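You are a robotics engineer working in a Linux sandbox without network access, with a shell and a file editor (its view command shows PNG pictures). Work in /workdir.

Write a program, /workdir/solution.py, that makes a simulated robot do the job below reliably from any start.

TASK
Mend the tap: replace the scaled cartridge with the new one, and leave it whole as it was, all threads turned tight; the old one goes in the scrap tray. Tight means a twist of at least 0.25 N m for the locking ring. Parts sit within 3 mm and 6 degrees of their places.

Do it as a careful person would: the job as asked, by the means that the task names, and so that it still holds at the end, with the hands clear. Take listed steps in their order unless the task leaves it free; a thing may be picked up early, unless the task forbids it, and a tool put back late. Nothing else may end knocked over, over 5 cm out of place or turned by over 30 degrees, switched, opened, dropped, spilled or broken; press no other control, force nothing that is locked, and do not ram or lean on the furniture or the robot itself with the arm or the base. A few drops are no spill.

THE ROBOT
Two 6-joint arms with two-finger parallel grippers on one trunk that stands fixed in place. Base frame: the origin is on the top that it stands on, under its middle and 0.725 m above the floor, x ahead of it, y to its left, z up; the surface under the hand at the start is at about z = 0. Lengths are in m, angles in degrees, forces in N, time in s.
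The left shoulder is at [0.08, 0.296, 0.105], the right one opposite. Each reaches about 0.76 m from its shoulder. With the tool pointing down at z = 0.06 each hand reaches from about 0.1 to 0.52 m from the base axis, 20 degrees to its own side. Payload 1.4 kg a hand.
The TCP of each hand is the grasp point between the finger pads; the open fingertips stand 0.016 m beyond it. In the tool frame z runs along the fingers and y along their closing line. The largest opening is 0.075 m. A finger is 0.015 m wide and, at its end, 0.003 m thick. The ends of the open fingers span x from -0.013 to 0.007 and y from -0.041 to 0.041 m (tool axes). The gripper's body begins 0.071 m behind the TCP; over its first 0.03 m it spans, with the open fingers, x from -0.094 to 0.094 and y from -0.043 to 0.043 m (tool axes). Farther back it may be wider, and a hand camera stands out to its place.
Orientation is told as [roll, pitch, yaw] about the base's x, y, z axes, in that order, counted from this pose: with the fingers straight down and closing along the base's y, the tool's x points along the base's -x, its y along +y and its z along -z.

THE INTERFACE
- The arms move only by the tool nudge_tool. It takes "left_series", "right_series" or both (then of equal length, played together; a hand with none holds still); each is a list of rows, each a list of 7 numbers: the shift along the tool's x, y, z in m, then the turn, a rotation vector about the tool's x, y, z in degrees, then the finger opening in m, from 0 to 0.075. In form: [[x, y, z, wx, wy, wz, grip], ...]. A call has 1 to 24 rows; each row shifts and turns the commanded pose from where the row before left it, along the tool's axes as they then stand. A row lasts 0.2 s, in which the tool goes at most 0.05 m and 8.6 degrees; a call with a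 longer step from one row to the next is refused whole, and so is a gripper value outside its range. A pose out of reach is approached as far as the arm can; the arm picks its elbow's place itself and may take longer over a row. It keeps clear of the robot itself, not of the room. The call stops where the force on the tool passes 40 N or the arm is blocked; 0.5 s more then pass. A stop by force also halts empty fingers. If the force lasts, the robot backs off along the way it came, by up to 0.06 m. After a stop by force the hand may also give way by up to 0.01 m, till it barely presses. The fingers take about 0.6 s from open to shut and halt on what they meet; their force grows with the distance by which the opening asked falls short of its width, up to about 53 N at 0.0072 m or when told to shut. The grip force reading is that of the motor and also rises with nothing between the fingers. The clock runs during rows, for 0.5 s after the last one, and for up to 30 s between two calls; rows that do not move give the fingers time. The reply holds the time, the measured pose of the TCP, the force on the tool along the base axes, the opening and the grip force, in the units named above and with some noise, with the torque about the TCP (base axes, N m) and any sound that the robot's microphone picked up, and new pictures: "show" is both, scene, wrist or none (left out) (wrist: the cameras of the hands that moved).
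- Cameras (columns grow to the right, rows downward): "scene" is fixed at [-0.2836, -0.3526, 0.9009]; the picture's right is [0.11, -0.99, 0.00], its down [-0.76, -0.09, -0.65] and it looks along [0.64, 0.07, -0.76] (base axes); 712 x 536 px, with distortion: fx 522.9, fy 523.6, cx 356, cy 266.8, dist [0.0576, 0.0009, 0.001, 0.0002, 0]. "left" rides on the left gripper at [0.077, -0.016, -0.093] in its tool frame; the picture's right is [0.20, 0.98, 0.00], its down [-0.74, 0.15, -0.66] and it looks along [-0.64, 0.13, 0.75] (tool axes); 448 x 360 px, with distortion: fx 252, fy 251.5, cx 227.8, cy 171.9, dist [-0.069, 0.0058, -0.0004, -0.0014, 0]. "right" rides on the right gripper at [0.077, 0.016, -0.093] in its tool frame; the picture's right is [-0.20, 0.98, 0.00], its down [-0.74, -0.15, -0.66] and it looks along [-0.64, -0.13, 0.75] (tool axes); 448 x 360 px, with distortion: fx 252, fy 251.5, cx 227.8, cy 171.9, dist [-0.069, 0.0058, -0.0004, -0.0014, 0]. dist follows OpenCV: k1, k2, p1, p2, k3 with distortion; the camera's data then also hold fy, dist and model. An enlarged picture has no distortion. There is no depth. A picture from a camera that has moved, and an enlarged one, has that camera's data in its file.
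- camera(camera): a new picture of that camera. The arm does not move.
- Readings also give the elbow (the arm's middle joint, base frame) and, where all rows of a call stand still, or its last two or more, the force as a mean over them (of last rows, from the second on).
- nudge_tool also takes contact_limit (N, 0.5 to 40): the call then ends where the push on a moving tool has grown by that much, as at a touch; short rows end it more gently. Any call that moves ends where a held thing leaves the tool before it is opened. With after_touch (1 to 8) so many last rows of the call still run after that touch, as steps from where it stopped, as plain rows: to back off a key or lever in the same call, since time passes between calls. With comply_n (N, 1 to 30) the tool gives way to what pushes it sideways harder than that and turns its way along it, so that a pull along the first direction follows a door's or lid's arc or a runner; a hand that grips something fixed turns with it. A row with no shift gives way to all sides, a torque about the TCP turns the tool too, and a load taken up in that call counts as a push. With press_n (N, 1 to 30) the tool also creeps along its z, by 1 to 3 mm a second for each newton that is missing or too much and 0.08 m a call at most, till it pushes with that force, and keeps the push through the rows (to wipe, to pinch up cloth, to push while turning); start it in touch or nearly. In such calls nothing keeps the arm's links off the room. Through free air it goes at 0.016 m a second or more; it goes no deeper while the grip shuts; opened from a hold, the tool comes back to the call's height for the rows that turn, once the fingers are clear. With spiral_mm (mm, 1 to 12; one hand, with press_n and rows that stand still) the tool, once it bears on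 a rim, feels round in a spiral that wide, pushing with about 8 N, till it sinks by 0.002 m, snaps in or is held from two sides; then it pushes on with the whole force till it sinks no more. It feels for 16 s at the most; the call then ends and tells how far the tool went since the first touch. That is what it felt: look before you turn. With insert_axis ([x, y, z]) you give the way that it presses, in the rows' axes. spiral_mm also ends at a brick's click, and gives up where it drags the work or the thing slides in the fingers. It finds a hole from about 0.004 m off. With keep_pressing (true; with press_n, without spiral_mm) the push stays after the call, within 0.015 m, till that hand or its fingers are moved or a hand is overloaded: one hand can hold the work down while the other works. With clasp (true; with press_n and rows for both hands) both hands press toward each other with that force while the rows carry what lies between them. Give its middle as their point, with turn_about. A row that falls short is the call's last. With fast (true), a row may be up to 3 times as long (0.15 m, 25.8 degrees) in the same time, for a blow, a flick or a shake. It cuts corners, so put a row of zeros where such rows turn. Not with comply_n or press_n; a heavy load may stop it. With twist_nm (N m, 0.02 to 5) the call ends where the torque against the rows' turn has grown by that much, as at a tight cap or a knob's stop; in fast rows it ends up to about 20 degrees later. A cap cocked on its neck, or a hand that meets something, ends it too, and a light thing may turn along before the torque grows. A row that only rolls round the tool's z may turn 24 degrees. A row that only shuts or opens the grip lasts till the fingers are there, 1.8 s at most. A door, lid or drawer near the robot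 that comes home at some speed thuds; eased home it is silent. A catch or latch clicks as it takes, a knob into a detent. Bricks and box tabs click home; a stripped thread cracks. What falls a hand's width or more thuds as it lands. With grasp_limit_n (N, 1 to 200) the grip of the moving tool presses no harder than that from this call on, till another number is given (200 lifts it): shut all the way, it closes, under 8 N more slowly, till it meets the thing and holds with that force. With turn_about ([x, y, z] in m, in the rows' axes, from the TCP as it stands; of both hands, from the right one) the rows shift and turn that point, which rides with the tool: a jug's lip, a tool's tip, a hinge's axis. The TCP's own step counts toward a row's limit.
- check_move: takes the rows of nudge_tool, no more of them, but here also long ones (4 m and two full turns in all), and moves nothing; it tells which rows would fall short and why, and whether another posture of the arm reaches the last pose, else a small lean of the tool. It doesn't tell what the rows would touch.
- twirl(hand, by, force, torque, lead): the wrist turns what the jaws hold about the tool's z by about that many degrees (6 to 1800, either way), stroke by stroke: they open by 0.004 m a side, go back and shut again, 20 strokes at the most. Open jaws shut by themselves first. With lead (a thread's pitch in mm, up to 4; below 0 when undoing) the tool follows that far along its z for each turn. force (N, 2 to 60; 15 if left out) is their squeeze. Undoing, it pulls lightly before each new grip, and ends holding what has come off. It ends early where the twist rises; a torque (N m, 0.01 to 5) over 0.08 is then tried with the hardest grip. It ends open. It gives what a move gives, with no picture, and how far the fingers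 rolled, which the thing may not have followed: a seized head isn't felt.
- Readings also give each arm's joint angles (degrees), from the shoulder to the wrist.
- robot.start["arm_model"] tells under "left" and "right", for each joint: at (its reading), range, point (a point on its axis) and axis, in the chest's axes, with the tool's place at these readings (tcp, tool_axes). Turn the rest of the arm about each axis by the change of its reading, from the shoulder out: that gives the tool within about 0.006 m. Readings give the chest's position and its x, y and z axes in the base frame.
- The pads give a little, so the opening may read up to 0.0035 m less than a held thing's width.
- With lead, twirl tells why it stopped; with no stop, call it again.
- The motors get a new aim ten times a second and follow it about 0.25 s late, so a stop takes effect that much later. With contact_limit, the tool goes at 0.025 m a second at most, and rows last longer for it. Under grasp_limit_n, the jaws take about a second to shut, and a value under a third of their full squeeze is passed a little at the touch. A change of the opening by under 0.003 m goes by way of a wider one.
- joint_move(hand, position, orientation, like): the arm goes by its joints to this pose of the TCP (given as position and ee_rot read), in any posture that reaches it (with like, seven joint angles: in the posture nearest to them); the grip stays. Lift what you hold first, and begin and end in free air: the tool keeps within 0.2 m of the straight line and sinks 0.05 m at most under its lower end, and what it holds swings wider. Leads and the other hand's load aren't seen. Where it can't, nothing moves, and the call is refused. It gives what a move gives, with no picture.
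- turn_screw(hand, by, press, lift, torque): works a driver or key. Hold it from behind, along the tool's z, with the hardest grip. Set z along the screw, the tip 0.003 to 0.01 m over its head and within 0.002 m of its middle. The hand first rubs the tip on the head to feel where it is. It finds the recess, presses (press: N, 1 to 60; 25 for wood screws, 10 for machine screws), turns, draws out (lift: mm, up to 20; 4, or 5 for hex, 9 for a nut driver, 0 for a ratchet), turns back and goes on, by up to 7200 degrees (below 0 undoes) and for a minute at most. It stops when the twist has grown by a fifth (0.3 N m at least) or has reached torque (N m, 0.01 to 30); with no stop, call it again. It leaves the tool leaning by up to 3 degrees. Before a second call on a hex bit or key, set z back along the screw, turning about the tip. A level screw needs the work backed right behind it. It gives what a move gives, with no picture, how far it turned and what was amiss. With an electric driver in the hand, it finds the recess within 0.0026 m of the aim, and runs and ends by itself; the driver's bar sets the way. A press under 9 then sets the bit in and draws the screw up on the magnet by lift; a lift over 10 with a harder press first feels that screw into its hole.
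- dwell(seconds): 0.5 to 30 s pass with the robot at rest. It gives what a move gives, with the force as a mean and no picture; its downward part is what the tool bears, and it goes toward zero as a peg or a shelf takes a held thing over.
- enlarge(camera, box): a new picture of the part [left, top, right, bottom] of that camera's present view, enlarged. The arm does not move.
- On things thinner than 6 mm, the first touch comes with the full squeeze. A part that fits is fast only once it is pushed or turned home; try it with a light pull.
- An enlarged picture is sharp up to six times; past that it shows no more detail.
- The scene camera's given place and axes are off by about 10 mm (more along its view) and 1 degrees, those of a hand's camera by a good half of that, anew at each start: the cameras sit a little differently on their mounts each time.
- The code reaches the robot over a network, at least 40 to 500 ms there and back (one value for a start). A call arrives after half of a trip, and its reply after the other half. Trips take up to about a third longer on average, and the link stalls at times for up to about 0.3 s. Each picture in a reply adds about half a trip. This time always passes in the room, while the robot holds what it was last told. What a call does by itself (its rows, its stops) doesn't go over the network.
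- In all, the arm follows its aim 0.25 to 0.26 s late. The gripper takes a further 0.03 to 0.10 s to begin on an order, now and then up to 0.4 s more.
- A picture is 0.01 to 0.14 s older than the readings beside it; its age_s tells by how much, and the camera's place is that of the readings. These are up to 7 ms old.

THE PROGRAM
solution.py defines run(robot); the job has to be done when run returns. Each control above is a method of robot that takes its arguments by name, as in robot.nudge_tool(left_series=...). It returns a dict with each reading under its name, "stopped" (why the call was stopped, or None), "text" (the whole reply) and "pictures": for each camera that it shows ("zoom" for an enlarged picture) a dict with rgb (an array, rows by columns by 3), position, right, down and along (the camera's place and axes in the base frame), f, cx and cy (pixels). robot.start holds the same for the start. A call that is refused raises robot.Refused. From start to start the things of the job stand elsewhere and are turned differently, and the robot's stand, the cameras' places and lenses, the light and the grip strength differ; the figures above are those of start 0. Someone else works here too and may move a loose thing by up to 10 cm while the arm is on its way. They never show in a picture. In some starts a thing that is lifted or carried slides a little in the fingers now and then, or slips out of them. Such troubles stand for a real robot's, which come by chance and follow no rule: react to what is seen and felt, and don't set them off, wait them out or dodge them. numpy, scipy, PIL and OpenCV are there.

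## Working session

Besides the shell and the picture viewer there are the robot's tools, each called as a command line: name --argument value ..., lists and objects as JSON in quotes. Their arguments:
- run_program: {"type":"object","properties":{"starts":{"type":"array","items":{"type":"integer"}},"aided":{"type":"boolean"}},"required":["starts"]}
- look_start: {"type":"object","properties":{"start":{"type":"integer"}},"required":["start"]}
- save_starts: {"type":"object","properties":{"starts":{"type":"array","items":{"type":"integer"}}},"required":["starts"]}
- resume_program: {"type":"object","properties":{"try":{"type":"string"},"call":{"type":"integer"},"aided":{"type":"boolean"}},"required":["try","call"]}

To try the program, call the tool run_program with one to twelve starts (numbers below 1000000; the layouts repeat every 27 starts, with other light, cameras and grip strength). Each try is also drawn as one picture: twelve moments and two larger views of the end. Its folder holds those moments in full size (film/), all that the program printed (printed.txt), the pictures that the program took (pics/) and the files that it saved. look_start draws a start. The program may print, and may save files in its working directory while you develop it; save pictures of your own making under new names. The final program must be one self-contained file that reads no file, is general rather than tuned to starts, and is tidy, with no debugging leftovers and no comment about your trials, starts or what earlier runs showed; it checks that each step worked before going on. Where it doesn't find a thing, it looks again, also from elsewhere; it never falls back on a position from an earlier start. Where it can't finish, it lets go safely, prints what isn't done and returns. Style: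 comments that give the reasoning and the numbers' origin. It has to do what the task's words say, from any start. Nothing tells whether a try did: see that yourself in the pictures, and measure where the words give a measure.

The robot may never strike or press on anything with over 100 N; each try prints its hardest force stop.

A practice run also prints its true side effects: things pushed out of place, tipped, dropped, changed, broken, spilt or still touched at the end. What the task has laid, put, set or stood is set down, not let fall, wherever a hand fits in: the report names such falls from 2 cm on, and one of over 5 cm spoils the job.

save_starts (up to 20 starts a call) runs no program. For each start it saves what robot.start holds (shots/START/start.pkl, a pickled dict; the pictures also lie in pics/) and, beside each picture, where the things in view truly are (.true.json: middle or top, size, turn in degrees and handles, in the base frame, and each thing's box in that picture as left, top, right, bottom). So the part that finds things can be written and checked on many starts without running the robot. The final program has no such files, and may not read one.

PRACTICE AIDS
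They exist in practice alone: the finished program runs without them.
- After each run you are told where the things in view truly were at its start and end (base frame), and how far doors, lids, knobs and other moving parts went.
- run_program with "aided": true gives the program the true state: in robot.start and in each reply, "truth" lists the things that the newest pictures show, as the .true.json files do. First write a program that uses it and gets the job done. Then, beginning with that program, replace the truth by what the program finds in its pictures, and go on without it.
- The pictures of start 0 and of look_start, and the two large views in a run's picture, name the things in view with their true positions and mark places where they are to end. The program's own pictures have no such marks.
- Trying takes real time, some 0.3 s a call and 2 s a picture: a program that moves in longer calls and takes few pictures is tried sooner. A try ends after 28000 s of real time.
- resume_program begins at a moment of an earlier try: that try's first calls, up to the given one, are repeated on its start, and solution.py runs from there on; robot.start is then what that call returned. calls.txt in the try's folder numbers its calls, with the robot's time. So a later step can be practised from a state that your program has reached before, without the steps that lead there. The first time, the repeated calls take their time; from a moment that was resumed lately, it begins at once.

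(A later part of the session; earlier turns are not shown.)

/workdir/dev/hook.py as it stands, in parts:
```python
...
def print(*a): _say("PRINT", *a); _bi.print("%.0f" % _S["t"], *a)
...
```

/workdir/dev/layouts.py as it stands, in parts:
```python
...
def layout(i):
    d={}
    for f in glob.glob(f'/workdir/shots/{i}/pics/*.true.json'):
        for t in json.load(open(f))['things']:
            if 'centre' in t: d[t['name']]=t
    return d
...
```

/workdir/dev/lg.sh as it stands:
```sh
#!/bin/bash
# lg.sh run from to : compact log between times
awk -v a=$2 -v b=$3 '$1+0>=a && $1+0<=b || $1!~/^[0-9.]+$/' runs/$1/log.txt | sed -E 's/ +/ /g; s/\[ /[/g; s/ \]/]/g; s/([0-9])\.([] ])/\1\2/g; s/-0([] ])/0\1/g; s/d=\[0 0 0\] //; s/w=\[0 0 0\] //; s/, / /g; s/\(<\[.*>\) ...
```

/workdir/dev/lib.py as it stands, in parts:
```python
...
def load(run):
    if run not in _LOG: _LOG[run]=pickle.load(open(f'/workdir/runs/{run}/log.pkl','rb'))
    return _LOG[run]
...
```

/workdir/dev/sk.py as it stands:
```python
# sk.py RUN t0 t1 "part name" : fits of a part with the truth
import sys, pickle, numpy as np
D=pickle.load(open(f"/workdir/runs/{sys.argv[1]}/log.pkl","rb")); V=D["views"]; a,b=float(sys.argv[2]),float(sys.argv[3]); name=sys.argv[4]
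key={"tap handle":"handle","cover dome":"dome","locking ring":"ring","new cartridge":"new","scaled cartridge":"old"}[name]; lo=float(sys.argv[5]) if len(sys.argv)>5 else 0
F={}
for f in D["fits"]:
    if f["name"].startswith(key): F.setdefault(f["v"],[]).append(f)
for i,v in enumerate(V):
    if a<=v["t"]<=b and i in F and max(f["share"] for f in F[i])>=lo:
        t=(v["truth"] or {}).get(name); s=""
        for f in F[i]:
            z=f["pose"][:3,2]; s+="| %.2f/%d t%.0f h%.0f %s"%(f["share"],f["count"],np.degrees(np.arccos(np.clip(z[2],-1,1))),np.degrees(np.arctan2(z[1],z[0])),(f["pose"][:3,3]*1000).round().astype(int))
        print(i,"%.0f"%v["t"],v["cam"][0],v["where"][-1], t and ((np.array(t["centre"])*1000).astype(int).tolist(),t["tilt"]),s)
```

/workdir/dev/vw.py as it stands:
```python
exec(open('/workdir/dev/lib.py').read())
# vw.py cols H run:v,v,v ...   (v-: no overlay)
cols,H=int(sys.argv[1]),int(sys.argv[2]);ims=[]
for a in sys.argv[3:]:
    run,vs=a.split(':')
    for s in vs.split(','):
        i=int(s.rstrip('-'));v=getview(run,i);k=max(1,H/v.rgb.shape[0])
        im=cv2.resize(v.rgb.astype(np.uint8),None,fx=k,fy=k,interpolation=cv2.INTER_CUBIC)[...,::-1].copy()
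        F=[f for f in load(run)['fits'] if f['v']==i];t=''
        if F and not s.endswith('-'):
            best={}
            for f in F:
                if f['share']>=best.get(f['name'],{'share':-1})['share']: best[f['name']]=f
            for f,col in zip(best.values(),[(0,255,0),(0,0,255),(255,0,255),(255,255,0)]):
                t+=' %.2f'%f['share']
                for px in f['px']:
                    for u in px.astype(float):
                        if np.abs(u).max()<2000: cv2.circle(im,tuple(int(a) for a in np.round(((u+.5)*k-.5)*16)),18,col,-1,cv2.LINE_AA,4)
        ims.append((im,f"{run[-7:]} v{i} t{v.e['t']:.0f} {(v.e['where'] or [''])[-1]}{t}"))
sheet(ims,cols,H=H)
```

```bash
cd /workdir; dev/lg.sh 025_start220 30 175 180 | grep -v "CALIBRATE" | head -90; python3 dev/sk.py 025_start220 30 555 "tap handle" | cut -c1-150 | awk 'NR%4==1' | head -30
```

```text
 42.4 #24 r 7r d=[91.3 -66.9 -21] w=[4.5 -3.6 21.2] g=75 -> p=[241.5 -298.7 169.6] e=[-0.3 -13.5 0.3] F=[1.2 0.7 2.1] Tz=0.03 o=75.1
 42.4 SEE_LOOSE right new cartridge 0.47
 42.4 = 0
 42.4 SEE_LOOSE scene new cartridge 0.47
 42.4 seek v21 o 0.35/74 [-20.6 19.4 -4.2][0.1 0.1 0] -> <[119.4 -65.6 -4.2][0.1 0.1 0]>
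 42.4 seek v21 new_cartridge 0.42/45 [-6.1 2.8 3.4][0.3 -0.1 -0.1] -> <[113.3 -62.8 -0.7][0.4 0.1 -0.1]>
 42.4 seek v21 o 0.23/34 [1 27.9 -23][22.7 0.5 0.1] -> <[99 -57.1 16.5][179.4 89.5 156.7]>
 42.4 seek v21 new_cartridge 0.22/16 [-5.5 0.2 -6.6][-0.1 -0.1 0] -> <[93 -54.4 22][-175.5 89.6 161.9]>
 42.4 seek v22 o 0.07/14 [-7.1 -10.4 -1.6][0.1 0.2 0] -> <[937.9 -165.4 -1.6][0.1 0.2 0]>
 42.4 seek v22 new_cartridge 0.10/11 [8.1 -1.6 -0.8][-0.2 0 0] -> <[946 -167 -2.4][0 0.2 0]>
 42.4 seek v22 o 0.21/28 [2.3 -8.7 -39.4][7.6 -0.5 0] -> <[887.6 -163.7 15.2][0.4 89.5 -7.3]>
 42.4 seek v22 new_cartridge 0.22/15 [2.2 -0.9 15.9][0.1 -0.2 0.2] -> <[903.3 -166.7 13.1][12.9 89.2 5.1]>
 42.4 seek v23 o 0.08/17 [-38.8 15.6 -0.9][-0.2 -0.3 0] -> <[696.2 -104.4 -0.9][-0.2 -0.3 0]>
 42.4 seek v23 new_cartridge 0.17/18 [7.3 -1.8 -2.6][0.2 0.1 0] -> <[703.5 -106.3 -3.5][0 -0.2 0]>
 42.4 seek v23 o 0.21/28 [0 -22.1 28.9][8.3 0 0] -> <[745.9 -142.1 17.5][179.6 90 171.3]>
 42.4 seek v23 new_cartridge 0.24/16 [-1.1 0.5 0.5][-0.1 0.2 -0.1] -> <[746.5 -141.7 18.6][-149.3 89.8 -157.5]>
 42.4 = 0
 42.4 LOOKOUT right 35 0
 53.8 #30 r 7r d=[9.1 108.3 2.8] w=[-7.5 -0.5 -33.9] g=75 -> p=[209.8 -197.5 166.6] e=[0.1 -14.1 34.1] F=[0.2 -0.4 -1.5] Tz=-0.06 o=75.1
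 53.8 SEE_LOOSE right new cartridge 0.47
 53.8 = 0
 53.8 SEE_LOOSE scene new cartridge 0.47
 53.8 seek v26 o 0.34/73 [-20.4 19.3 -4.3][0.1 0.2 0] -> <[119.6 -65.7 -4.3][0.1 0.2 0]>
 53.8 seek v26 new_cartridge 0.42/45 [-6.1 2.9 3.4][0.4 0 -0.1] -> <[113.5 -62.8 -0.8][0.4 0.2 -0.1]>
 53.8 seek v26 o 0.23/34 [1.1 27.9 -23][22.8 0.5 0.1] -> <[99 -57.1 16.4][179.6 89.5 156.8]>
 53.8 seek v26 new_cartridge 0.22/16 [-0.2 0.2 -0.1][-0.1 0 -0.1] -> <[99 -56.9 16.7][-174.3 89.5 163]>
 53.8 seek v27 o 0.07/16 [-11.1 -9.7 -0.9][0 0.2 0] -> <[933.9 -164.7 -0.9][0 0.2 0]>
 53.8 seek v27 new_cartridge 0.10/11 [8.4 -1.3 -0.4][0 -0.1 0] -> <[942.3 -166 -1.3][0 0.2 0]>
 53.8 seek v27 o 0.21/28 [2 -8.5 -40.1][7.7 -0.5 0] -> <[886.9 -163.5 15.5][0.4 89.5 -7.3]>
 53.8 seek v27 new_cartridge 0.22/15 [3.5 -1.4 15.6][0.2 -0.2 0.2] -> <[902.2 -167 12.1][17.1 89.3 9.2]>
 53.8 seek v28 o 0.09/20 [-40.1 15.9 -0.3][-0.2 -0.5 0] -> <[694.9 -104.1 -0.3][-0.2 -0.5 0]>
 53.8 seek v28 new_cartridge 0.16/17 [14.5 -3.9 -5.4][0.5 -0.5 -0.2] -> <[709.4 -108 -5.6][0.3 -1 -0.2]>
 53.8 seek v28 o 0.21/28 [0.3 -22.3 29.2][8.3 0.3 0] -> <[746.2 -142.3 17.2][179.6 89.7 171.3]>
 53.8 seek v28 new_cartridge 0.24/16 [3.6 -1.6 15.6][-0.1 0 -0.1] -> <[761.4 -146.1 13.5][-167.8 89.7 -176]>
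 53.8 = 0
 53.8 LOOKOUT right -40 0
 66.0 #36 r 12r d=[16.1 -233.2 -2] w=[15.5 0.1 72.5] g=75 -> p=[199 -414.6 163.9] e=[0.0 -14.0 -39.6] F=[1.0 0.2 0.1] Tz=-0.02 o=75.1
 66.0 SEE_LOOSE right new cartridge 0.47
 66.0 = 0
 66.0 SEE_LOOSE scene new cartridge 0.47
 66.0 seek v31 o 0.33/72 [-29.2 23.2 0.9][0.2 -0.4 0] -> <[110.8 -61.8 0.9][0.2 -0.4 0]>
 66.0 seek v31 new_cartridge 0.41/44 [11.7 -4.9 -7.1][0 0.5 0.1] -> <[122.5 -66.7 -6.1][0.2 0.1 0]>
 66.0 seek v31 o 0.23/34 [1 27.9 -23][22.7 0.5 0.1] -> <[99 -57.1 16.5][179.4 89.5 156.7]>
 66.0 seek v31 new_cartridge 0.23/17 [6.3 0.2 14.3][-0.1 -0.1 -0.1] -> <[112.3 -62.4 10][-173.1 89.6 164.2]>
 66.0 seek v32 o 0.07/15 [-6.8 -10.5 -1.6][0.1 0.2 0] -> <[938.2 -165.5 -1.6][0.1 0.2 0]>
 66.0 seek v32 new_cartridge 0.10/11 [8.1 -1.6 -0.8][-0.2 0 0] -> <[946.3 -167.1 -2.4][0 0.2 0]>
 66.0 seek v32 o 0.21/28 [2.2 -8.7 -39.3][7.7 -0.5 0] -> <[887.7 -163.7 15.3][0.4 89.5 -7.3]>
 66.0 seek v32 new_cartridge 0.22/15 [2.2 -0.9 16.1][0.2 0 0.1] -> <[903.6 -166.7 13.2][13.2 89.5 5.3]>
 66.0 = 0
 66.0 LOOKOUT right 70 0
 76.1 #41 r 16r d=[23.1 342.8 -6] w=[-22.8 0 -107.2] g=75 -> p=[122.2 -131.4 164.3] e=[-0.1 -13.9 69.5] F=[1.0 0.8 0.4] Tz=-0.01 o=75.1
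 76.1 SEE_LOOSE right new cartridge 0.47
 76.1 seek v34 o 0.16/33 [7.7 36.5 -1.7][-0.3 -0.2 0] -> <[322.8 -143 -0.2][1.2 -0.4 0]>
 76.1 seek v34 new_cartridge 0.18/19 [1 0.4 -0.9][-0.3 -0.1 0.1] -> <[323.8 -142.7 -1.2][0.9 -0.5 0.1]>
 76.1 seek v34 o 0.14/26 [2.2 43.1 6.7][10.2 0.9 0.1] -> <[303.7 -136.8 16.5][119.1 88.2 108.9]>
 76.1 seek v34 new_cartridge 0.16/15 [-5.4 -3.2 -2.7][1.1 0.8 0.3] -> <[300.5 -139.7 21.8][133.5 87.5 122.2]>
 76.1 seek v35 o 0.60/131 [-2.4 2.4 5.5][0.8 0.1 0] -> <[92.3 -52.4 6.1][1.9 1.2 0]>
 76.1 seek v35 new_cartridge 0.96/105 [0 0.1 -0.1][0.1 -0.1 0] -> <[92.4 -52.3 6][2 1.1 0]>
 76.1 = 0.9633
 76.1 FIND_TRAY
 76.1 SEE_TRAY scene
 76.1 STRIP handle
 76.1 FETCH right handle .
 76.1 CHOOSE right handle <[372.3 -188 91.4][1.4 0.8 -44.4]> 
 76.1 = <[0 0 22][-180 0 -120]>
 76.1 PICK_UP right handle <[0 0 22][-180 0 -120]>
 81.7 #47 r 1r g=59 -> p=[122.4 -131 163.8] e=[-0.2 -14.2 69.8] F=[1.0 -0.7 -0.4] Tz=0.05 o=58.8
 85.0 #48 r 14r d=[-139.6 -147.9 49] w=[9.7 13 53.2] g=59 -> p=[368.6 -189.3 141.9] e=[1.1 -1.1 15.8] F=[-4.3 -2.1 -2.1] Tz=0.06 o=58.8
 85.0 seek v37 0.88/154 [1 -2.1 -2.1][0.1 0.2 -0.3] -> <[372.2 -187.8 0.3][1.5 1 -44.6]>
 87.0 #50 r 1r d=[-1.7 -3.3 16.7] w=[-0.5 0.3 0.4] g=59 -> p=[373.4 -191.7 127.3] e=[1.6 -0.8 15.2] F=[-2.4 -0.6 -0.2] Tz=-0.02 o=58.8
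 87.0 settled pick_up tol 3.0 over 2.1 miss 2.9
 87.0 seek v38 0.84/148 [0.9 0 0.3][0.1 0.1 -0.1] -> <[372.8 -188.4 0.5][1.6 1 -44.7]>
 88.9 #52 r 1r d=[1.7 -0.4 15.8] w=[-0.1 -0.1 -0.1] g=59 -> p=[371 -192.2 107.6] e=[1.5 -0.1 15.2] F=[3.6 1.0 1.2] Tz=-0.03 o=58.8
 89.7 #53 r 1r d=[-1 -0.1 -3.9] w=[-0.2 -0.8 -0.1] g=59 -> p=[371.8 -192.9 109.5] e=[1.9 -0.6 15.4] F=[0.8 0.5 -0.9] Tz=0.01 o=58.8
 89.7 settled pick_up tol 1.0 over -2.0 miss 2.1
 89.7 seek v39 0.86/153 [0 -0.5 0.9][0 -0.1 -0.1] -> <[372.4 -188.8 1.4][1.6 0.9 -44.8]>
 91.5 #55 r 1r d=[0.1 0.7 -2.8] w=[0.3 -0.4 0.2] g=59 -> p=[373 -192.4 112.9] e=[1.7 -1.2 15.5] F=[-2.1 -1.0 -1.4] Tz=-0.02 o=58.8
 92.3 #56 r 1r d=[1.5 0.4 0.6] w=[0.1 0.2 0.3] g=59 -> p=[373 -191.4 113.8] e=[1.8 -1.4 15.2] F=[0.9 0.1 -0.9] Tz=0.03 o=58.8
 92.3 settled pick_up tol 1.0 over 1.5 miss 2.3
 92.3 seek v40 0.88/155 [-1 0.5 -0.2][0 0 0.3] -> <[372.1 -187.8 1.2][1.6 0.9 -44.5]>
 94.6 #58 r 1r g=0 gl30 -> p=[371.7 -191.4 112.8] e=[1.8 -1.2 15.0] F=[2.2 -0.9 0.0] Tz=-0.04 o=43.3
 94.6 LIFT_OFF 0.116
 96.2 #59 r 5r d=[-0.1 0.1 -28] g=0 -> p=[370.8 -191.5 138.6] e=[1.8 -1.3 15.0] F=[-0.8 -1.5 -3.1] Tz=0.03 o=43.3 heard: pop
 96.2 fit v41 handle 0.49/82 [0.7 0.4 -0.5][-1.3 0.5 -0.1] -> <[370.1 -191.3 114.5][0.3 1.6 -44.8]>
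 96.2 seek v41 handle 0.73/121 [-2.6 -5.9 2.8][-18 8.8 6] -> <[370.4 -191 116.2][1.3 0.8 -44.8]>
 96.2 PARK right (right)
 96.2 FREE_SPOT (right) handle ()
 96.2 = [325 -365 0]
 96.2 SET_DOWN right [325 -365 0] wood
 100.1 #62 r 10r d=[55.1 -149.3 -37.7] w=[7.8 -8.9 27.9] g=0 -> p=[308.1 -332.1 168.3] e=[0.1 -12.1 -8.2] F=[-1.9 0.7 -0.2] Tz=0.0 o=13.4 STOP10
41 96 r track_held ([351, -214, 128], 0) | 0.49/82 t2 h-55 [ 370 -191  114]| 0.73/121 t2 h-104 [ 370 -191  116]
48 124 r see_loose ([279, -162, 18], 90) | 0.34/35 t4 h-120 [ 370 -202  -10]| 0.34/48 t89 h-53 [ 347 -230   17]
53 167 r track_loose ([279, -162, 18], 90) | 0.50/57 t90 h179 [ 291 -126   11]
60 207 r track_loose ([279, -162, 18], 90) | 0.44/55 t91 h-179 [ 285 -127   26]
67 248 r track_loose ([279, -162, 18], 90) | 0.43/52 t91 h178 [ 293 -110  -15]
74 290 r track_loose ([279, -162, 18], 90) | 0.56/70 t91 h-179 [ 286 -129    3]
83 334 r see_loose ([279, -162, 18], 90) | 0.31/33 t1 h-133 [ 441 -159   -1]| 0.30/32 t89 h169 [ 424 -170   37]
88 383 r track_loose ([279, -162, 18], 90) | 0.45/51 t91 h179 [ 291 -124    8]
95 424 r track_loose ([279, -162, 18], 90) | 0.56/36 t91 h178 [ 293 -125   21]
104 476 r see_loose ([279, -162, 18], 90) | 0.28/31 t1 h-137 [ 359 -150   -4]| 0.26/30 t179 h165 [ 337 -183   30]
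108 476 r see_loose ([279, -162, 18], 90) | 0.34/27 t1 h-50 [ 276 -127    6]| 0.54/61 t90 h-179 [ 292 -126   23]
113 524 r track_loose ([279, -162, 18], 90) | 0.54/67 t91 h-179 [ 286 -127   -4]
```

```bash
cd /workdir; dev/lg.sh 025_start220 100 300 180 | grep -v "CALIBRATE\|seek v.* o " | cut -c1-170| head -100; python3 dev/vw.py 4 330 025_start220:45,46,47,52,53,54,55,60
```

```text
 100.1 #62 r 10r d=[55.1 -149.3 -37.7] w=[7.8 -8.9 27.9] g=0 -> p=[308.1 -332.1 168.3] e=[0.1 -12.1 -8.2] F=[-1.9 0.7 -0.2] Tz=0.0 o=13.4 STOP10
 100.1 PRINT Trouble: the handle slipped.
 100.1 RECOVER handle 0
 101.2 #63 r 3r g=0 -> p=[308.4 -330.6 168.8] e=[0.1 -12.1 -8.1] F=[0.9 0.0 0.5] Tz=0.01 o=0.0
 102.4 #64 r 3r g=0 -> p=[308.3 -330.6 168.8] e=[0.1 -12.1 -8.1] F=[1.4 -0.7 0.3] Tz=0.0 o=0.0
 103.6 #65 r 1r g=58 -> p=[308.3 -330.7 168.8] e=[0.2 -12.1 -8.1] F=[1.0 -1.5 0.1] Tz=-0.04 o=57.8
 104.5 #66 r 2r g=58 -> p=[308.3 -330.7 168.7] e=[0.2 -12.1 -8.1] F=[0.1 -0.9 0.9] Tz=-0.03 o=57.8
 104.5 HOVER right [372.1 -187.8 1.2] 0
 106.2 #68 r 5r d=[-12.2 116.6 6.6] w=[-5.6 2.2 -27.3] g=58 -> p=[314.3 -209.6 167.1] e=[0.1 -10.4 19.7] F=[-2.3 -0.3 -2.4] Tz=-0.03 o=57.8
 106.2 SEE_ON_TAP handle
 106.2 seek v43 0.91/62 [-1.3 3.7 0][0.2 0.3 0.6] -> <[373.7 -184.3 1.3][1.8 1.2 -44]>
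 106.2 seek v43 seated 0.19/20 [0.1 0 -11.5][0 0 2.1] -> <[373.2 -187.6 90.8][1.5 1.5 -53.9]>
 106.2 seek v43 seated 0.47/36 [-9.9 -13.8 -13.1][-45.4 40.8 76.4] -> <[358.1 -188.9 93.9][-4.4 44.2 38.4]>
 106.2 STRIP handle
 106.2 FETCH right handle .
 106.2 LOCATE right handle
 106.2 HOVER right [308.1 -332.1 0] 0
 123.5 #72 r 7r d=[84 -89 -14] w=[5.7 0.4 26.5] g=58 -> p=[249.7 -323 166.2] e=[-0.1 -10.1 -6.9] F=[-0.4 0.8 1.0] Tz=-0.02 o=57.8
 123.5 SEE_LOOSE right handle 0.33
 123.5 seek v45 handle 0.18/18 [9.8 -2.7 14.2][-0.5 0.7 -0.3] -> <[347 -310.5 17.3][-1.6 2.7 -153.2]>
 123.5 seek v45 handle 0.20/21 [0.1 -0.1 -0.1][-0.1 0 0.2] -> <[344.4 -314.1 23.8][73.1 -83.3 131]>
 123.5 seek v46 handle 0.29/30 [-4.1 0 -6.3][-0.5 0.2 -1] -> <[396.2 -225.1 -4.9][-2.8 0.2 173.3]>
 123.5 seek v46 handle 0.32/45 [-11.1 -12.5 4][1.3 0.9 -1.5] -> <[363.1 -196.9 4.6][89.3 -82.2 37.2]>
 123.5 seek v47 handle 0.23/28 [1.4 -1.4 0.5][-0.2 0.6 -0.2] -> <[550.2 -900.3 1.5][-1.4 4.2 136.4]>
 123.5 seek v47 handle 0.23/28 [6.6 13.1 6.2][0.4 0.8 -0.1] -> <[629.3 -899.1 20.7][115.9 80.1 -6.9]>
 123.5 seek v48 handle 0.34/35 [0.4 -11.4 -10.3][-1.1 -0.6 -0.3] -> <[370.4 -202.3 -9.5][-2.9 -2.3 112.3]>
 123.5 seek v48 handle 0.34/48 [-4.9 -5.2 3.9][0.4 1 -0.8] -> <[346.6 -229.8 16.8][78.4 -82.5 48.7]>
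 123.5 seek v49 handle 0.31/25 [0.9 2.6 0.2][1.6 0 -0.7] -> <[282.8 -129.6 3.5][4.1 -0.1 -11.7]>
 123.5 seek v49 handle 0.75/56 [-0.7 0.1 -0.1][0.1 -0.2 0.3] -> <[295.4 -126.2 24.1][97.6 -80.2 -95.3]>
 123.5 = 0.7467
 123.5 HOVER right [282.4 -126.7 0] 0
 155.5 #80 r 8r d=[-20.5 149 5.6] w=[-9.4 0.1 -43.9] g=58 -> p=[234.7 -165 159.3] e=[0.2 -9.8 37.3] F=[-0.4 -2.0 -1.2] Tz=-0.01 o=57.8
 155.5 SEE_LOOSE right handle 0.33
 155.5 seek v51 handle 0.28/31 [-6.9 -7.3 10.3][-0.8 -0.8 0.7] -> <[272.2 -128.4 12.9][1.4 -0.2 -14.6]>
 155.5 seek v51 handle 0.70/75 [-0.7 0.2 -0.4][0.1 0 -0.5] -> <[289.7 -121.8 22.6][91 -79.2 -88.4]>
 155.5 = 0.7009
 155.5 CHOOSE right handle <[289.7 -121.8 22.6][91 -79.2 -88.4]> 
 155.5 CHOOSE right handle <[289.7 -121.8 22.6][91 -79.2 -88.4]> (<[3.7 -13 4.6][90 60 -180]>,<[2.4 -13 5.4][90 75 -180]>,<[0.9 -13 5.9][-90 90 0]>,<[-0.7 -13 5.9][-90 75
 155.5 = <[-0.7 -13 5.9][-90 75 0]>
 155.5 PICK_UP right handle <[-0.7 -13 5.9][-90 75 0]>
 162.6 #84 r 1r g=41 -> p=[235.4 -164 160] e=[0.2 -9.9 37.5] F=[0.6 0.1 -0.5] Tz=-0.01 o=45.5
 165.9 #85 r 14r d=[-32.9 -31.3 102.4] w=[-9.6 9.2 -55.3] g=41 -> p=[278.5 -125 74.3] e=[0.0 3.9 92.9] F=[0.7 -0.3 1.3] Tz=0.01 o=40.6
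 165.9 TRACK_LOOSE right handle 0.032
 165.9 seek v52 handle 0.49/41 [-14.6 -4.6 0.2][-4.4 -0.6 -0.1] -> <[289.6 -123.5 7.5][89.6 -79.2 -91.6]>
 167.4 #87 r 2r d=[-3.2 1.8 20.7] w=[-0.4 0.3 4.8] g=41 -> p=[275.2 -120.8 52.6] e=[-0.2 4.4 88.2] F=[2.4 1.3 0.3] Tz=0.05 o=40.6
 167.4 settled pick_up tol 5.0 over -0.8 miss 3.0
 167.4 TRACK_LOOSE right handle 0.016
 167.4 seek v53 handle 0.50/57 [3.4 -1.4 -1.2][1 -0.2 0] -> <[290.8 -125.6 10.5][91.6 -79.2 -92.6]>
 169.0 #89 r 2r d=[3 -2.6 22.5] w=[0.2 -0.2 -0.8] g=41 -> p=[276.7 -123.6 29.1] e=[-0.4 4.1 88.7] F=[-1.4 -2.7 -0.3] Tz=-0.01 o=40.6
 169.0 settled pick_up tol 3.0 over -1.3 miss 2.6
 169.0 TRACK_LOOSE right handle 0.016
 169.0 seek v54 handle 0.40/50 [-16.2 13.4 -1.4][4.8 0.6 -0.1] -> <[292.5 -109.4 -2.8][93.5 -79.1 -89.5]>
 170.5 #91 r 2r d=[-14.9 -2.7 25.2] w=[0.6 0 -5.1] g=41 -> p=[279.6 -116 14.3] e=[-0.7 5.1 93.4] F=[-1.1 -0.4 6.5] Tz=-0.02 o=40.6
 171.3 #92 r 1r d=[-6.5 -0.2 10.8] w=[0 -1 -0.4] g=41 -> p=[279.3 -115.1 13.7] e=[-0.9 5.3 93.8] F=[-0.1 -1.1 14.1] Tz=0.0 o=40.6
 171.3 settled pick_up tol 1.0 over 10.8 miss 11.7
 171.3 PRINT Trouble: something keeps the hand from the handle.
 171.3 RECOVER handle 50
 172.2 #93 r 1r g=58 -> p=[286.8 -114.3 14.9] e=[-2.6 5.3 94.2] F=[1.8 -0.7 14.6] Tz=-0.01 o=57.7
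 173.8 #94 r 5r d=[5.5 -2.7 -59.7] g=58 -> p=[281.6 -110.2 46.9] e=[-0.2 3.9 94.4] F=[0.4 -0.8 -0.2] Tz=0.05 o=57.6
 174.8 #95 r 2r d=[6.5 -5.3 -27.5] w=[2.4 1.4 0.2] g=58 -> p=[283.6 -113 74.4] e=[-2.0 5.1 93.9] F=[-0.5 -1.0 -1.4] Tz=0.03 o=57.6
 174.8 settled recover tol 5.0 over -0.5 miss 3.5
 174.8 HOVER right [373.7 -184.3 1.3] 50
 177.0 #97 r 8r d=[81.9 -39.6 -93.3] w=[8.7 -7.6 23.8] g=58 -> p=[319.8 -205.8 169.6] e=[-8.5 -7.1 71.2] F=[-2.4 -1.0 -2.6] Tz=-0.02 o=57.6
 177.0 SEE_ON_TAP handle
 177.0 seek v56 0.89/95 [-0.6 -1.4 0.3][-0.4 -0.1 -0.5] -> <[372.3 -184.9 1.6][1.4 1.1 -44.4]>
 177.0 seek v56 seated 0.22/20 [0.1 0.1 0.9][-0.1 0.1 19.8] -> <[372.2 -188.2 103.4][1.5 1 -36.7]>
 177.0 seek v56 seated 0.49/44 [-0.7 -13.3 -17.3][-35.9 -55.5 -109.7] -> <[364.5 -194.4 89.9][22.1 -39.1 -172.3]>
 177.0 STRIP handle
 177.0 FETCH right handle .
 177.0 LOCATE right handle
 177.0 HOVER right [279.6 -110.3 0] 0
 194.4 #101 r 10r d=[-8.3 107.8 -5] w=[-3 -0.3 30.3] g=58 -> p=[236.1 -151.6 164.3] e=[0.1 -9.6 40.4] F=[-0.4 -1.0 -1.6] Tz=0.02 o=57.6
 194.4 SEE_LOOSE right handle 0.33
 194.4 seek v58 handle 0.30/32 [8.5 5.6 -14.4][-0.5 0.8 0.6] -> <[292.1 -115.9 -16.9][1.8 0.7 -1.1]>
 194.4 seek v58 handle 0.73/78 [-0.1 0 -0.1][0.1 -0.2 -0.3] -> <[289.1 -121.7 21.9][90.8 -79.4 -88.3]>
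 194.4 = 0.729
 194.4 CHOOSE right handle <[289.1 -121.7 21.9][90.8 -79.4 -88.3]> 
 194.4 CHOOSE right handle <[289.1 -121.7 21.9][90.8 -79.4 -88.3]> (<[3.6 -12.9 4.4][90 60 180]>,<[2.3 -12.9 5.2][90 75 -180]>,<[0.9 -12.9 5.6][-90 90 0]>,<[-0.6 -12.9 5.
 194.4 = <[-3.4 -12.9 4.6][-90 45 0]>
 194.4 PICK_UP right handle <[-3.4 -12.9 4.6][-90 45 0]>
 201.4 #105 r 1r g=41 -> p=[235.6 -151.1 164.6] e=[0.1 -9.6 40.5] F=[-0.6 0.0 -0.1] Tz=-0.03 o=42.8
 205.4 #106 r 17r d=[-49.8 -30.6 102.4] w=[-5.3 39.2 -53.8] g=41 -> p=[274.7 -119.6 67.4] e=[-0.9 33.1 92.0] F=[-0.3 -0.4 1.1] Tz=0.0 o=41.2
 205.4 TRACK_LOOSE right handle 0.032
 205.4 seek v59 handle 0.45/56 [-1.7 -14.6 3.8][-1.4 -1.1 0] -> <[285.9 -135.9 17.5][95.2 -79.3 -94.2]>
 206.8 #108 r 1r d=[11.7 2.6 12.5] w=[-0.7 1.3 1.5] g=41 -> p=[272.2 -134.2 61.5] e=[-1.0 35.1 90.7] F=[1.7 4.4 -0.4] Tz=0.01 o=41.2
 206.8 settled pick_up tol 5.0 over -1.7 miss 2.8
 206.8 TRACK_LOOSE right handle 0.016
 206.8 seek v60 handle 0.44/55 [7.3 10 0.7][0 -0.1 -0.1] -> <[284.9 -127.4 26.5][95.8 -79.2 -94.9]>
 208.1 #110 r 1r d=[-14.2 0.4 9.1] w=[-0.1 -0.9 0.5] g=41 -> p=[271.8 -129.6 49.6] e=[-1.8 34.0 89.7] F=[0.2 -0.9 0.5] Tz=0.04 o=41.2
 208.9 #111 r 1r d=[-3.6 0 2.1] w=[-0.3 0.2 -0.3] g=41 -> p=[272 -128.8 45.4] e=[-1.7 34.1 89.7] F=[-1.6 -2.5 0.2] Tz=0.05 o=41.2
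 208.9 settled pick_up tol 3.0 over -0.5 miss 1.1
 208.9 TRACK_LOOSE right handle 0.016
 208.9 seek v61 handle 0.40/49 [-8.3 -5.4 0.9][0.6 0.4 -0.1] -> <[284.3 -131.2 17.3][94.1 -79.2 -92.5]>
 208.9 PRINT Trouble: the handle is not where it was.
 208.9 RECOVER handle -50
 210.5 #113 r 1r g=58 -> p=[272.2 -129 44.6] e=[-1.6 34.2 89.7] F=[0.3 0.6 -0.1] Tz=-0.01 o=58.6
 212.1 #114 r 5r d=[33.1 -2.3 -49.9] w=[7.1 -6.8 5] g=58 -> p=[273 -127.1 103.1] e=[-10.4 27.4 85.1] F=[1.4 1.0 -0.3] Tz=0.05 o=58.6
 212.1 HOVER right [372.3 -184.9 1.6] -50
 217.5 #116 r 24r d=[32 -65 -63.3] w=[1.3 -35.5 119.2] g=58 -> p=[295.3 -213.4 166.1] e=[9.6 -7.9 -29.9] F=[2.1 2.1 3.2] Tz=0.05 o=58.6
 218.3 #117 r 1r d=[-14.4 17.2 4.8] w=[1.5 1.3 0] g=58 -> p=[315.2 -206.9 167.1] e=[8.5 -7.0 -30.3] F=[-2.2 -0.6 -3.2] Tz=0.05 o=58.6
```

View /tmp/m.png

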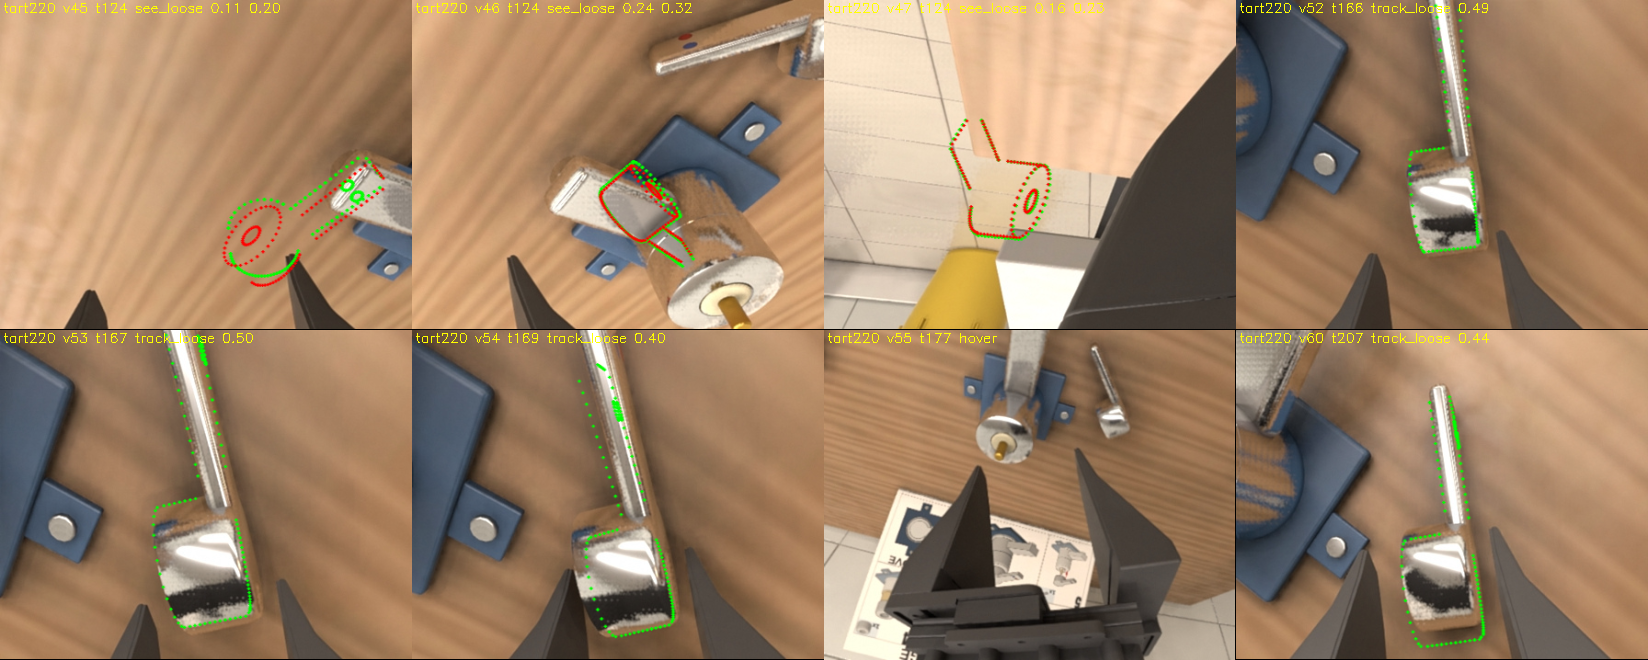

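```bash
cd /workdir; python3 dev/sk.py 025_start214 0 1400 "leaflet" | awk '{k=$5 $6 $7 $8} k!=p{print; p=k}' | cut -c1-100 | head; dev/lg.sh 025_start214 380 560 170 | grep -v "CALIBRATE\|seek v\|fit v\|TRACK_\|settled" | cut -c1-160| head -70
```

```text
 381.5 #293 r 8r d=[-65 0.5 -19.6] w=[-0.1 51.3 -0.4] g=75 -> p=[422.4 -214.8 164.7] e=[0.1 -11.8 13.0] F=[-4.9 -0.8 -1.7] Tz=-0.05 o=75.0
 381.5 PRINT Trouble: test drop scaled cartridge.
 381.5 RECOVER scaled cartridge 0
 385.6 #294 r 3r g=0 -> p=[422.7 -214.5 164] e=[0.0 -11.4 13.2] F=[0.5 0.5 -0.4] Tz=-0.01 o=0.1
 386.9 #295 r 3r g=0 -> p=[422.7 -214.5 164] e=[0.0 -11.4 13.2] F=[0.1 -0.3 0.0] Tz=0.01 o=0.1
 388.1 #296 r 1r g=49 -> p=[422.7 -214.5 164] e=[0.0 -11.4 13.2] F=[-0.1 0.4 0.1] Tz=0.01 o=48.3
 389.1 #297 r 2r g=49 -> p=[422.7 -214.5 164] e=[0.0 -11.4 13.2] F=[0.0 0.1 0.7] Tz=0.0 o=48.3
 389.1 HOVER right [219.6 -43 3.4] 0
 392.1 #299 r 11r d=[139.5 189.4 -29.8] w=[-9.3 1.4 -44] g=49 -> p=[189.5 -94.9 164.4] e=[0.3 -10.2 57.8] F=[-1.6 -1.4 -0.8] Tz=-0.02 o=48.3
 392.1 SEE_ON_TAP scaled cartridge
 392.1 SCRAP scaled cartridge
 392.1 FETCH right scaled cartridge .
 392.1 LOCATE right scaled cartridge
 392.1 HOVER right [422.4 -214.8 0] 0
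 404.5 #303 r 9r d=[-56.4 -187.9 10.8] w=[9.6 0.2 43.6] g=49 -> p=[363.2 -226.2 166.7] e=[-0.4 -10.3 13.8] F=[-3.5 0.5 -2.5] Tz=-0.02 o=48.3
 404.5 SEE_LOOSE right scaled cartridge 0.33
 404.5 = 0.7547
 404.5 CHOOSE right scaled cartridge <[470.3 -205.1 20.4][-122.8 86.5 65.8]> () .
 404.5 CHOOSE right scaled cartridge <[470.3 -205.1 20.4][-122.8 86.5 65.8]> ()
 404.5 PRINT TEST cramped scaled cartridge
 404.5 CHOOSE right scaled cartridge <[470.3 -205.1 20.4][-122.8 86.5 65.8]> (<[55 0 3.2][0 -90 0]>,<[-44.7 0 41.7][180 -50 0]>)
 404.5 LOCATE left scaled cartridge
 404.5 HOVER left [452.5 -207.8 0] 0
 404.5 LOOKOUT right 0
 409.1 #306 r 6r d=[132.2 -42.6 -25.7] w=[2.9 -3.7 13.4] g=49 -> p=[240.5 -298.7 166.8] e=[0.2 -14.0 0.1] F=[0.7 1.3 0.1] Tz=-0.03 o=48.3
 413.8 #308 l 19r d=[-275.7 -296.3 42.7] w=[10.8 -28.9 50.7] g=75 -> p=[362.3 -95.6 165.5] e=[-0.5 -26.8 -52.3] F=[-4.2 5.7 -3.2] Tz=0.02 o=75.2
 413.8 SEE_LOOSE left scaled cartridge 0.33
 413.8 = 0
 413.8 SEARCH scaled cartridge 0.33
 413.8 SEE_LOOSE scene scaled cartridge 0.33
 413.8 = 0.4245
 413.8 HOVER left [419.4 -414.4 0] 0
 413.8 LOOKOUT right 0
 454.3 #326 l 4r d=[2.2 -92.7 -0.8] w=[4.5 0 9.8] g=75 -> p=[286.7 -145.1 165.1] e=[0.4 -27.1 -63.2] F=[4.1 -6.4 3.5] Tz=-0.02 o=75.2
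 454.3 SEE_LOOSE left scaled cartridge 0.33
 454.3 = 0
 454.3 HOVER left [419.4 -414.4 0] 70
 454.3 LOOKOUT right 0
 483.0 #338 l 23r d=[151.3 -227.4 -19.3] w=[8.9 12.1 -69.9] g=75 -> p=[285.9 -146 166.1] e=[-19.6 -7.1 8.0] F=[4.2 -6.5 4.4] Tz=-0.03 o=75.2
 483.0 SEE_LOOSE left scaled cartridge 0.33
 483.0 = 0
 483.0 HOVER left [419.4 -414.4 0] -70
 483.0 LOOKOUT right 0
 509.9 #350 l 24r d=[82.2 224 -72.1] w=[-8.2 3.1 132.3] g=75 -> p=[172.5 75.9 162.9] e=[10.6 -5.8 -125.6] F=[1.0 -1.3 1.1] Tz=0.02 o=75.2
 512.1 #351 l 8r d=[-82.2 225.7 68.2] w=[-8.5 -3.1 7.8] g=75 -> p=[282.6 -147.7 163.9] e=[19.9 -7.2 -134.5] F=[-2.7 7.2 -4.7] Tz=0.01 o=75.2
 512.1 SEE_LOOSE left scaled cartridge 0.33
 512.1 = 0
 512.1 SEARCH scaled cartridge 0.33
 512.1 SEE_LOOSE scene scaled cartridge 0.33
 512.1 = 0
 512.1 LOOKOUT left 0
 File "solution.py" line 1985 in run
 try: _run(_Robot(robot))
 ~~~~^^^^^^^^^^^^^^^
 File "solution.py" line 1842 in run
 job.work()
 ~~~~~~~~^^
 File "solution.py" line 1822 in work
 if self.insist(step part):
 ~~~~~~~~~~~^^^^^^^^^^^^
 File "solution.py" line 1809 in insist
 step(part)
 ~~~~^^^^^^
 File "solution.py" line 1892 in g
 try: out = f(self *a **k)
 ~^^^^^^^^^^^^^^^
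 File "solution.py" line 1747 in scrap
 if part in self.loose and apart(self.place_of(part) self.tray) < 0.1 and self.in_tray(part):
 ~~~~~~~~~~~~^^^^^^
 File "solution.py" line 1892 in gTraceback (most recent call last):
  File "/workdir/dev/sk.py", line 4, in <module>
    key={"tap handle":"handle","cover dome":"dome","locking ring":"ring","new cartridge":"new","scaled cartridge":"old"}[name]; lo=float(sys.argv[5]) if len(sys.argv)>5 else 0
        ~~~~~~~~~~~~~~~~~~~~~~~~~~~~~~~~~~~~~~~~~~~~~~~~~~~~~~~~~~~~~~~~~~~~~~~~~~~~~~~~~~~~~~~~~~~~~~~~~~~~~~~~~~~~~~~~^^^^^^
KeyError: 'leaflet'
```

View /workdir/runs/025_start214/film.png

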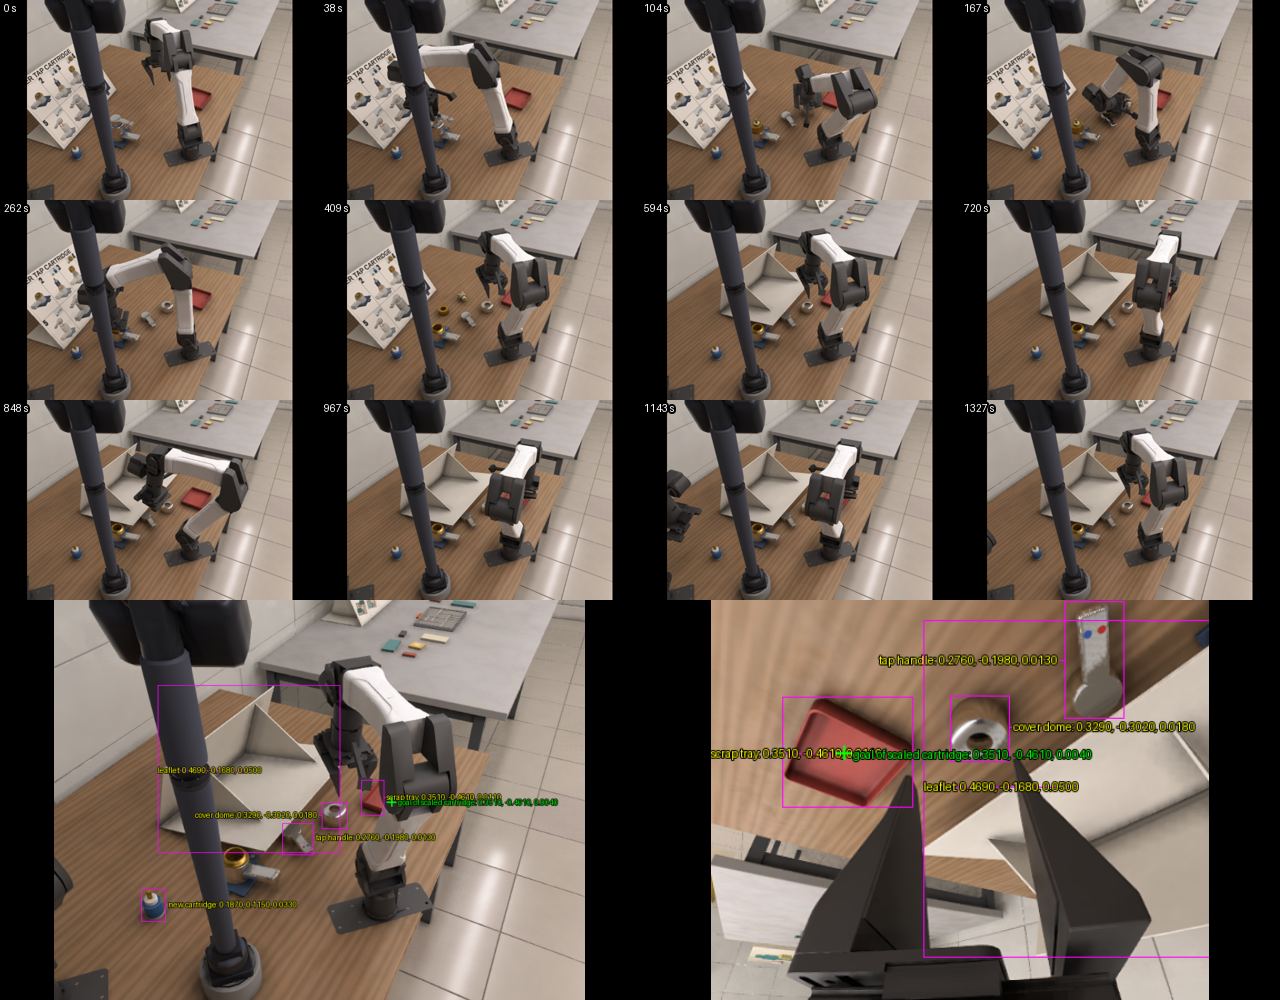

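```bash
cd /workdir; python3 - <<'E'
import sys; sys.path.insert(0,'/workdir/dev')
from lib import *
p=None
for i,e in enumerate(load('025_start214')['views']):
    t=(e.get('truth') or {}).get('leaflet')
    if t and (t['centre'],t['yaw'],t['tilt'])!=p: p=(t['centre'],t['yaw'],t['tilt']);print(i,round(e['t']),e['cam'],p)
E
sed -n '/ 409.1 #306/,/ 413.8/p' runs/025_start214/log.txt | cut -c1-200 | head; grep -n "#30[6-9]" runs/025_start214/log.txt | cut -c1-220; python3 dev/vw.py 3 330 025_start214:0,1,2,3 >/dev/null; python3 - <<'E'
import sys,pickle; sys.path.insert(0,'/workdir/dev')
from layouts import layout
print(layout(214%27))
E
```

```text
0 0 scene ([0.46, 0.103, 0.133], -40.0, 0)
95 414 left ([0.469, -0.172, 0.051], -46.0, 109)
96 414 left ([0.469, -0.168, 0.05], -47.0, 109)
648: 409.1      #306 r 6r d=[132.2 -42.6 -25.7] w=[ 2.9 -3.7 13.4] g=49  -> p=[ 240.5 -298.7  166.8] e=[0.2, -14.0, 0.1] F=[0.7, 1.3, 0.1] Tz=-0.03 o=48.3
650: 413.8     #308 l 19r d=[-275.7 -296.3   42.7] w=[ 10.8 -28.9  50.7] g=75  -> p=[362.3 -95.6 165.5] e=[-0.5, -26.8, -52.3] F=[-4.2, 5.7, -3.2] Tz=0.02 o=75.2
{'new cartridge': {'name': 'new cartridge', 'centre': [0.187, 0.115, 0.033], 'size': [0.035, 0.035, 0.066], 'yaw': 177.0, 'tilt': 0, 'foot_top_z': [0.0, 0.066]}, 'cover dome': {'name': 'cover dome', 'centre': [0.23, -0.053, 0.07], 'size': [0.057, 0.057, 0.036], 'yaw': -45.0, 'tilt': 0, 'foot_top_z': [0.052, 0.088]}, 'tap handle': {'name': 'tap handle', 'centre': [0.21, -0.073, 0.103], 'size': [0.044, 0.1, 0.026], 'yaw': -45.0, 'tilt': 0, 'foot_top_z': [0.089, 0.116]}, 'scrap tray': {'name': 'scrap tray', 'centre': [0.351, -0.461, 0.011], 'size': [0.13, 0.11, 0.022], 'yaw': -49.0, 'tilt': 0, 'foot_top_z': [0.0, 0.022]}, 'leaflet': {'name': 'leaflet', 'centre': [0.459, 0.105, 0.133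], 'size': [0.42, 0.193, 0.265], 'yaw': -40.0, 'tilt': 0, 'foot_top_z': [0.0, 0.265], 'box': [-17, -28, 160, 249]}}
```

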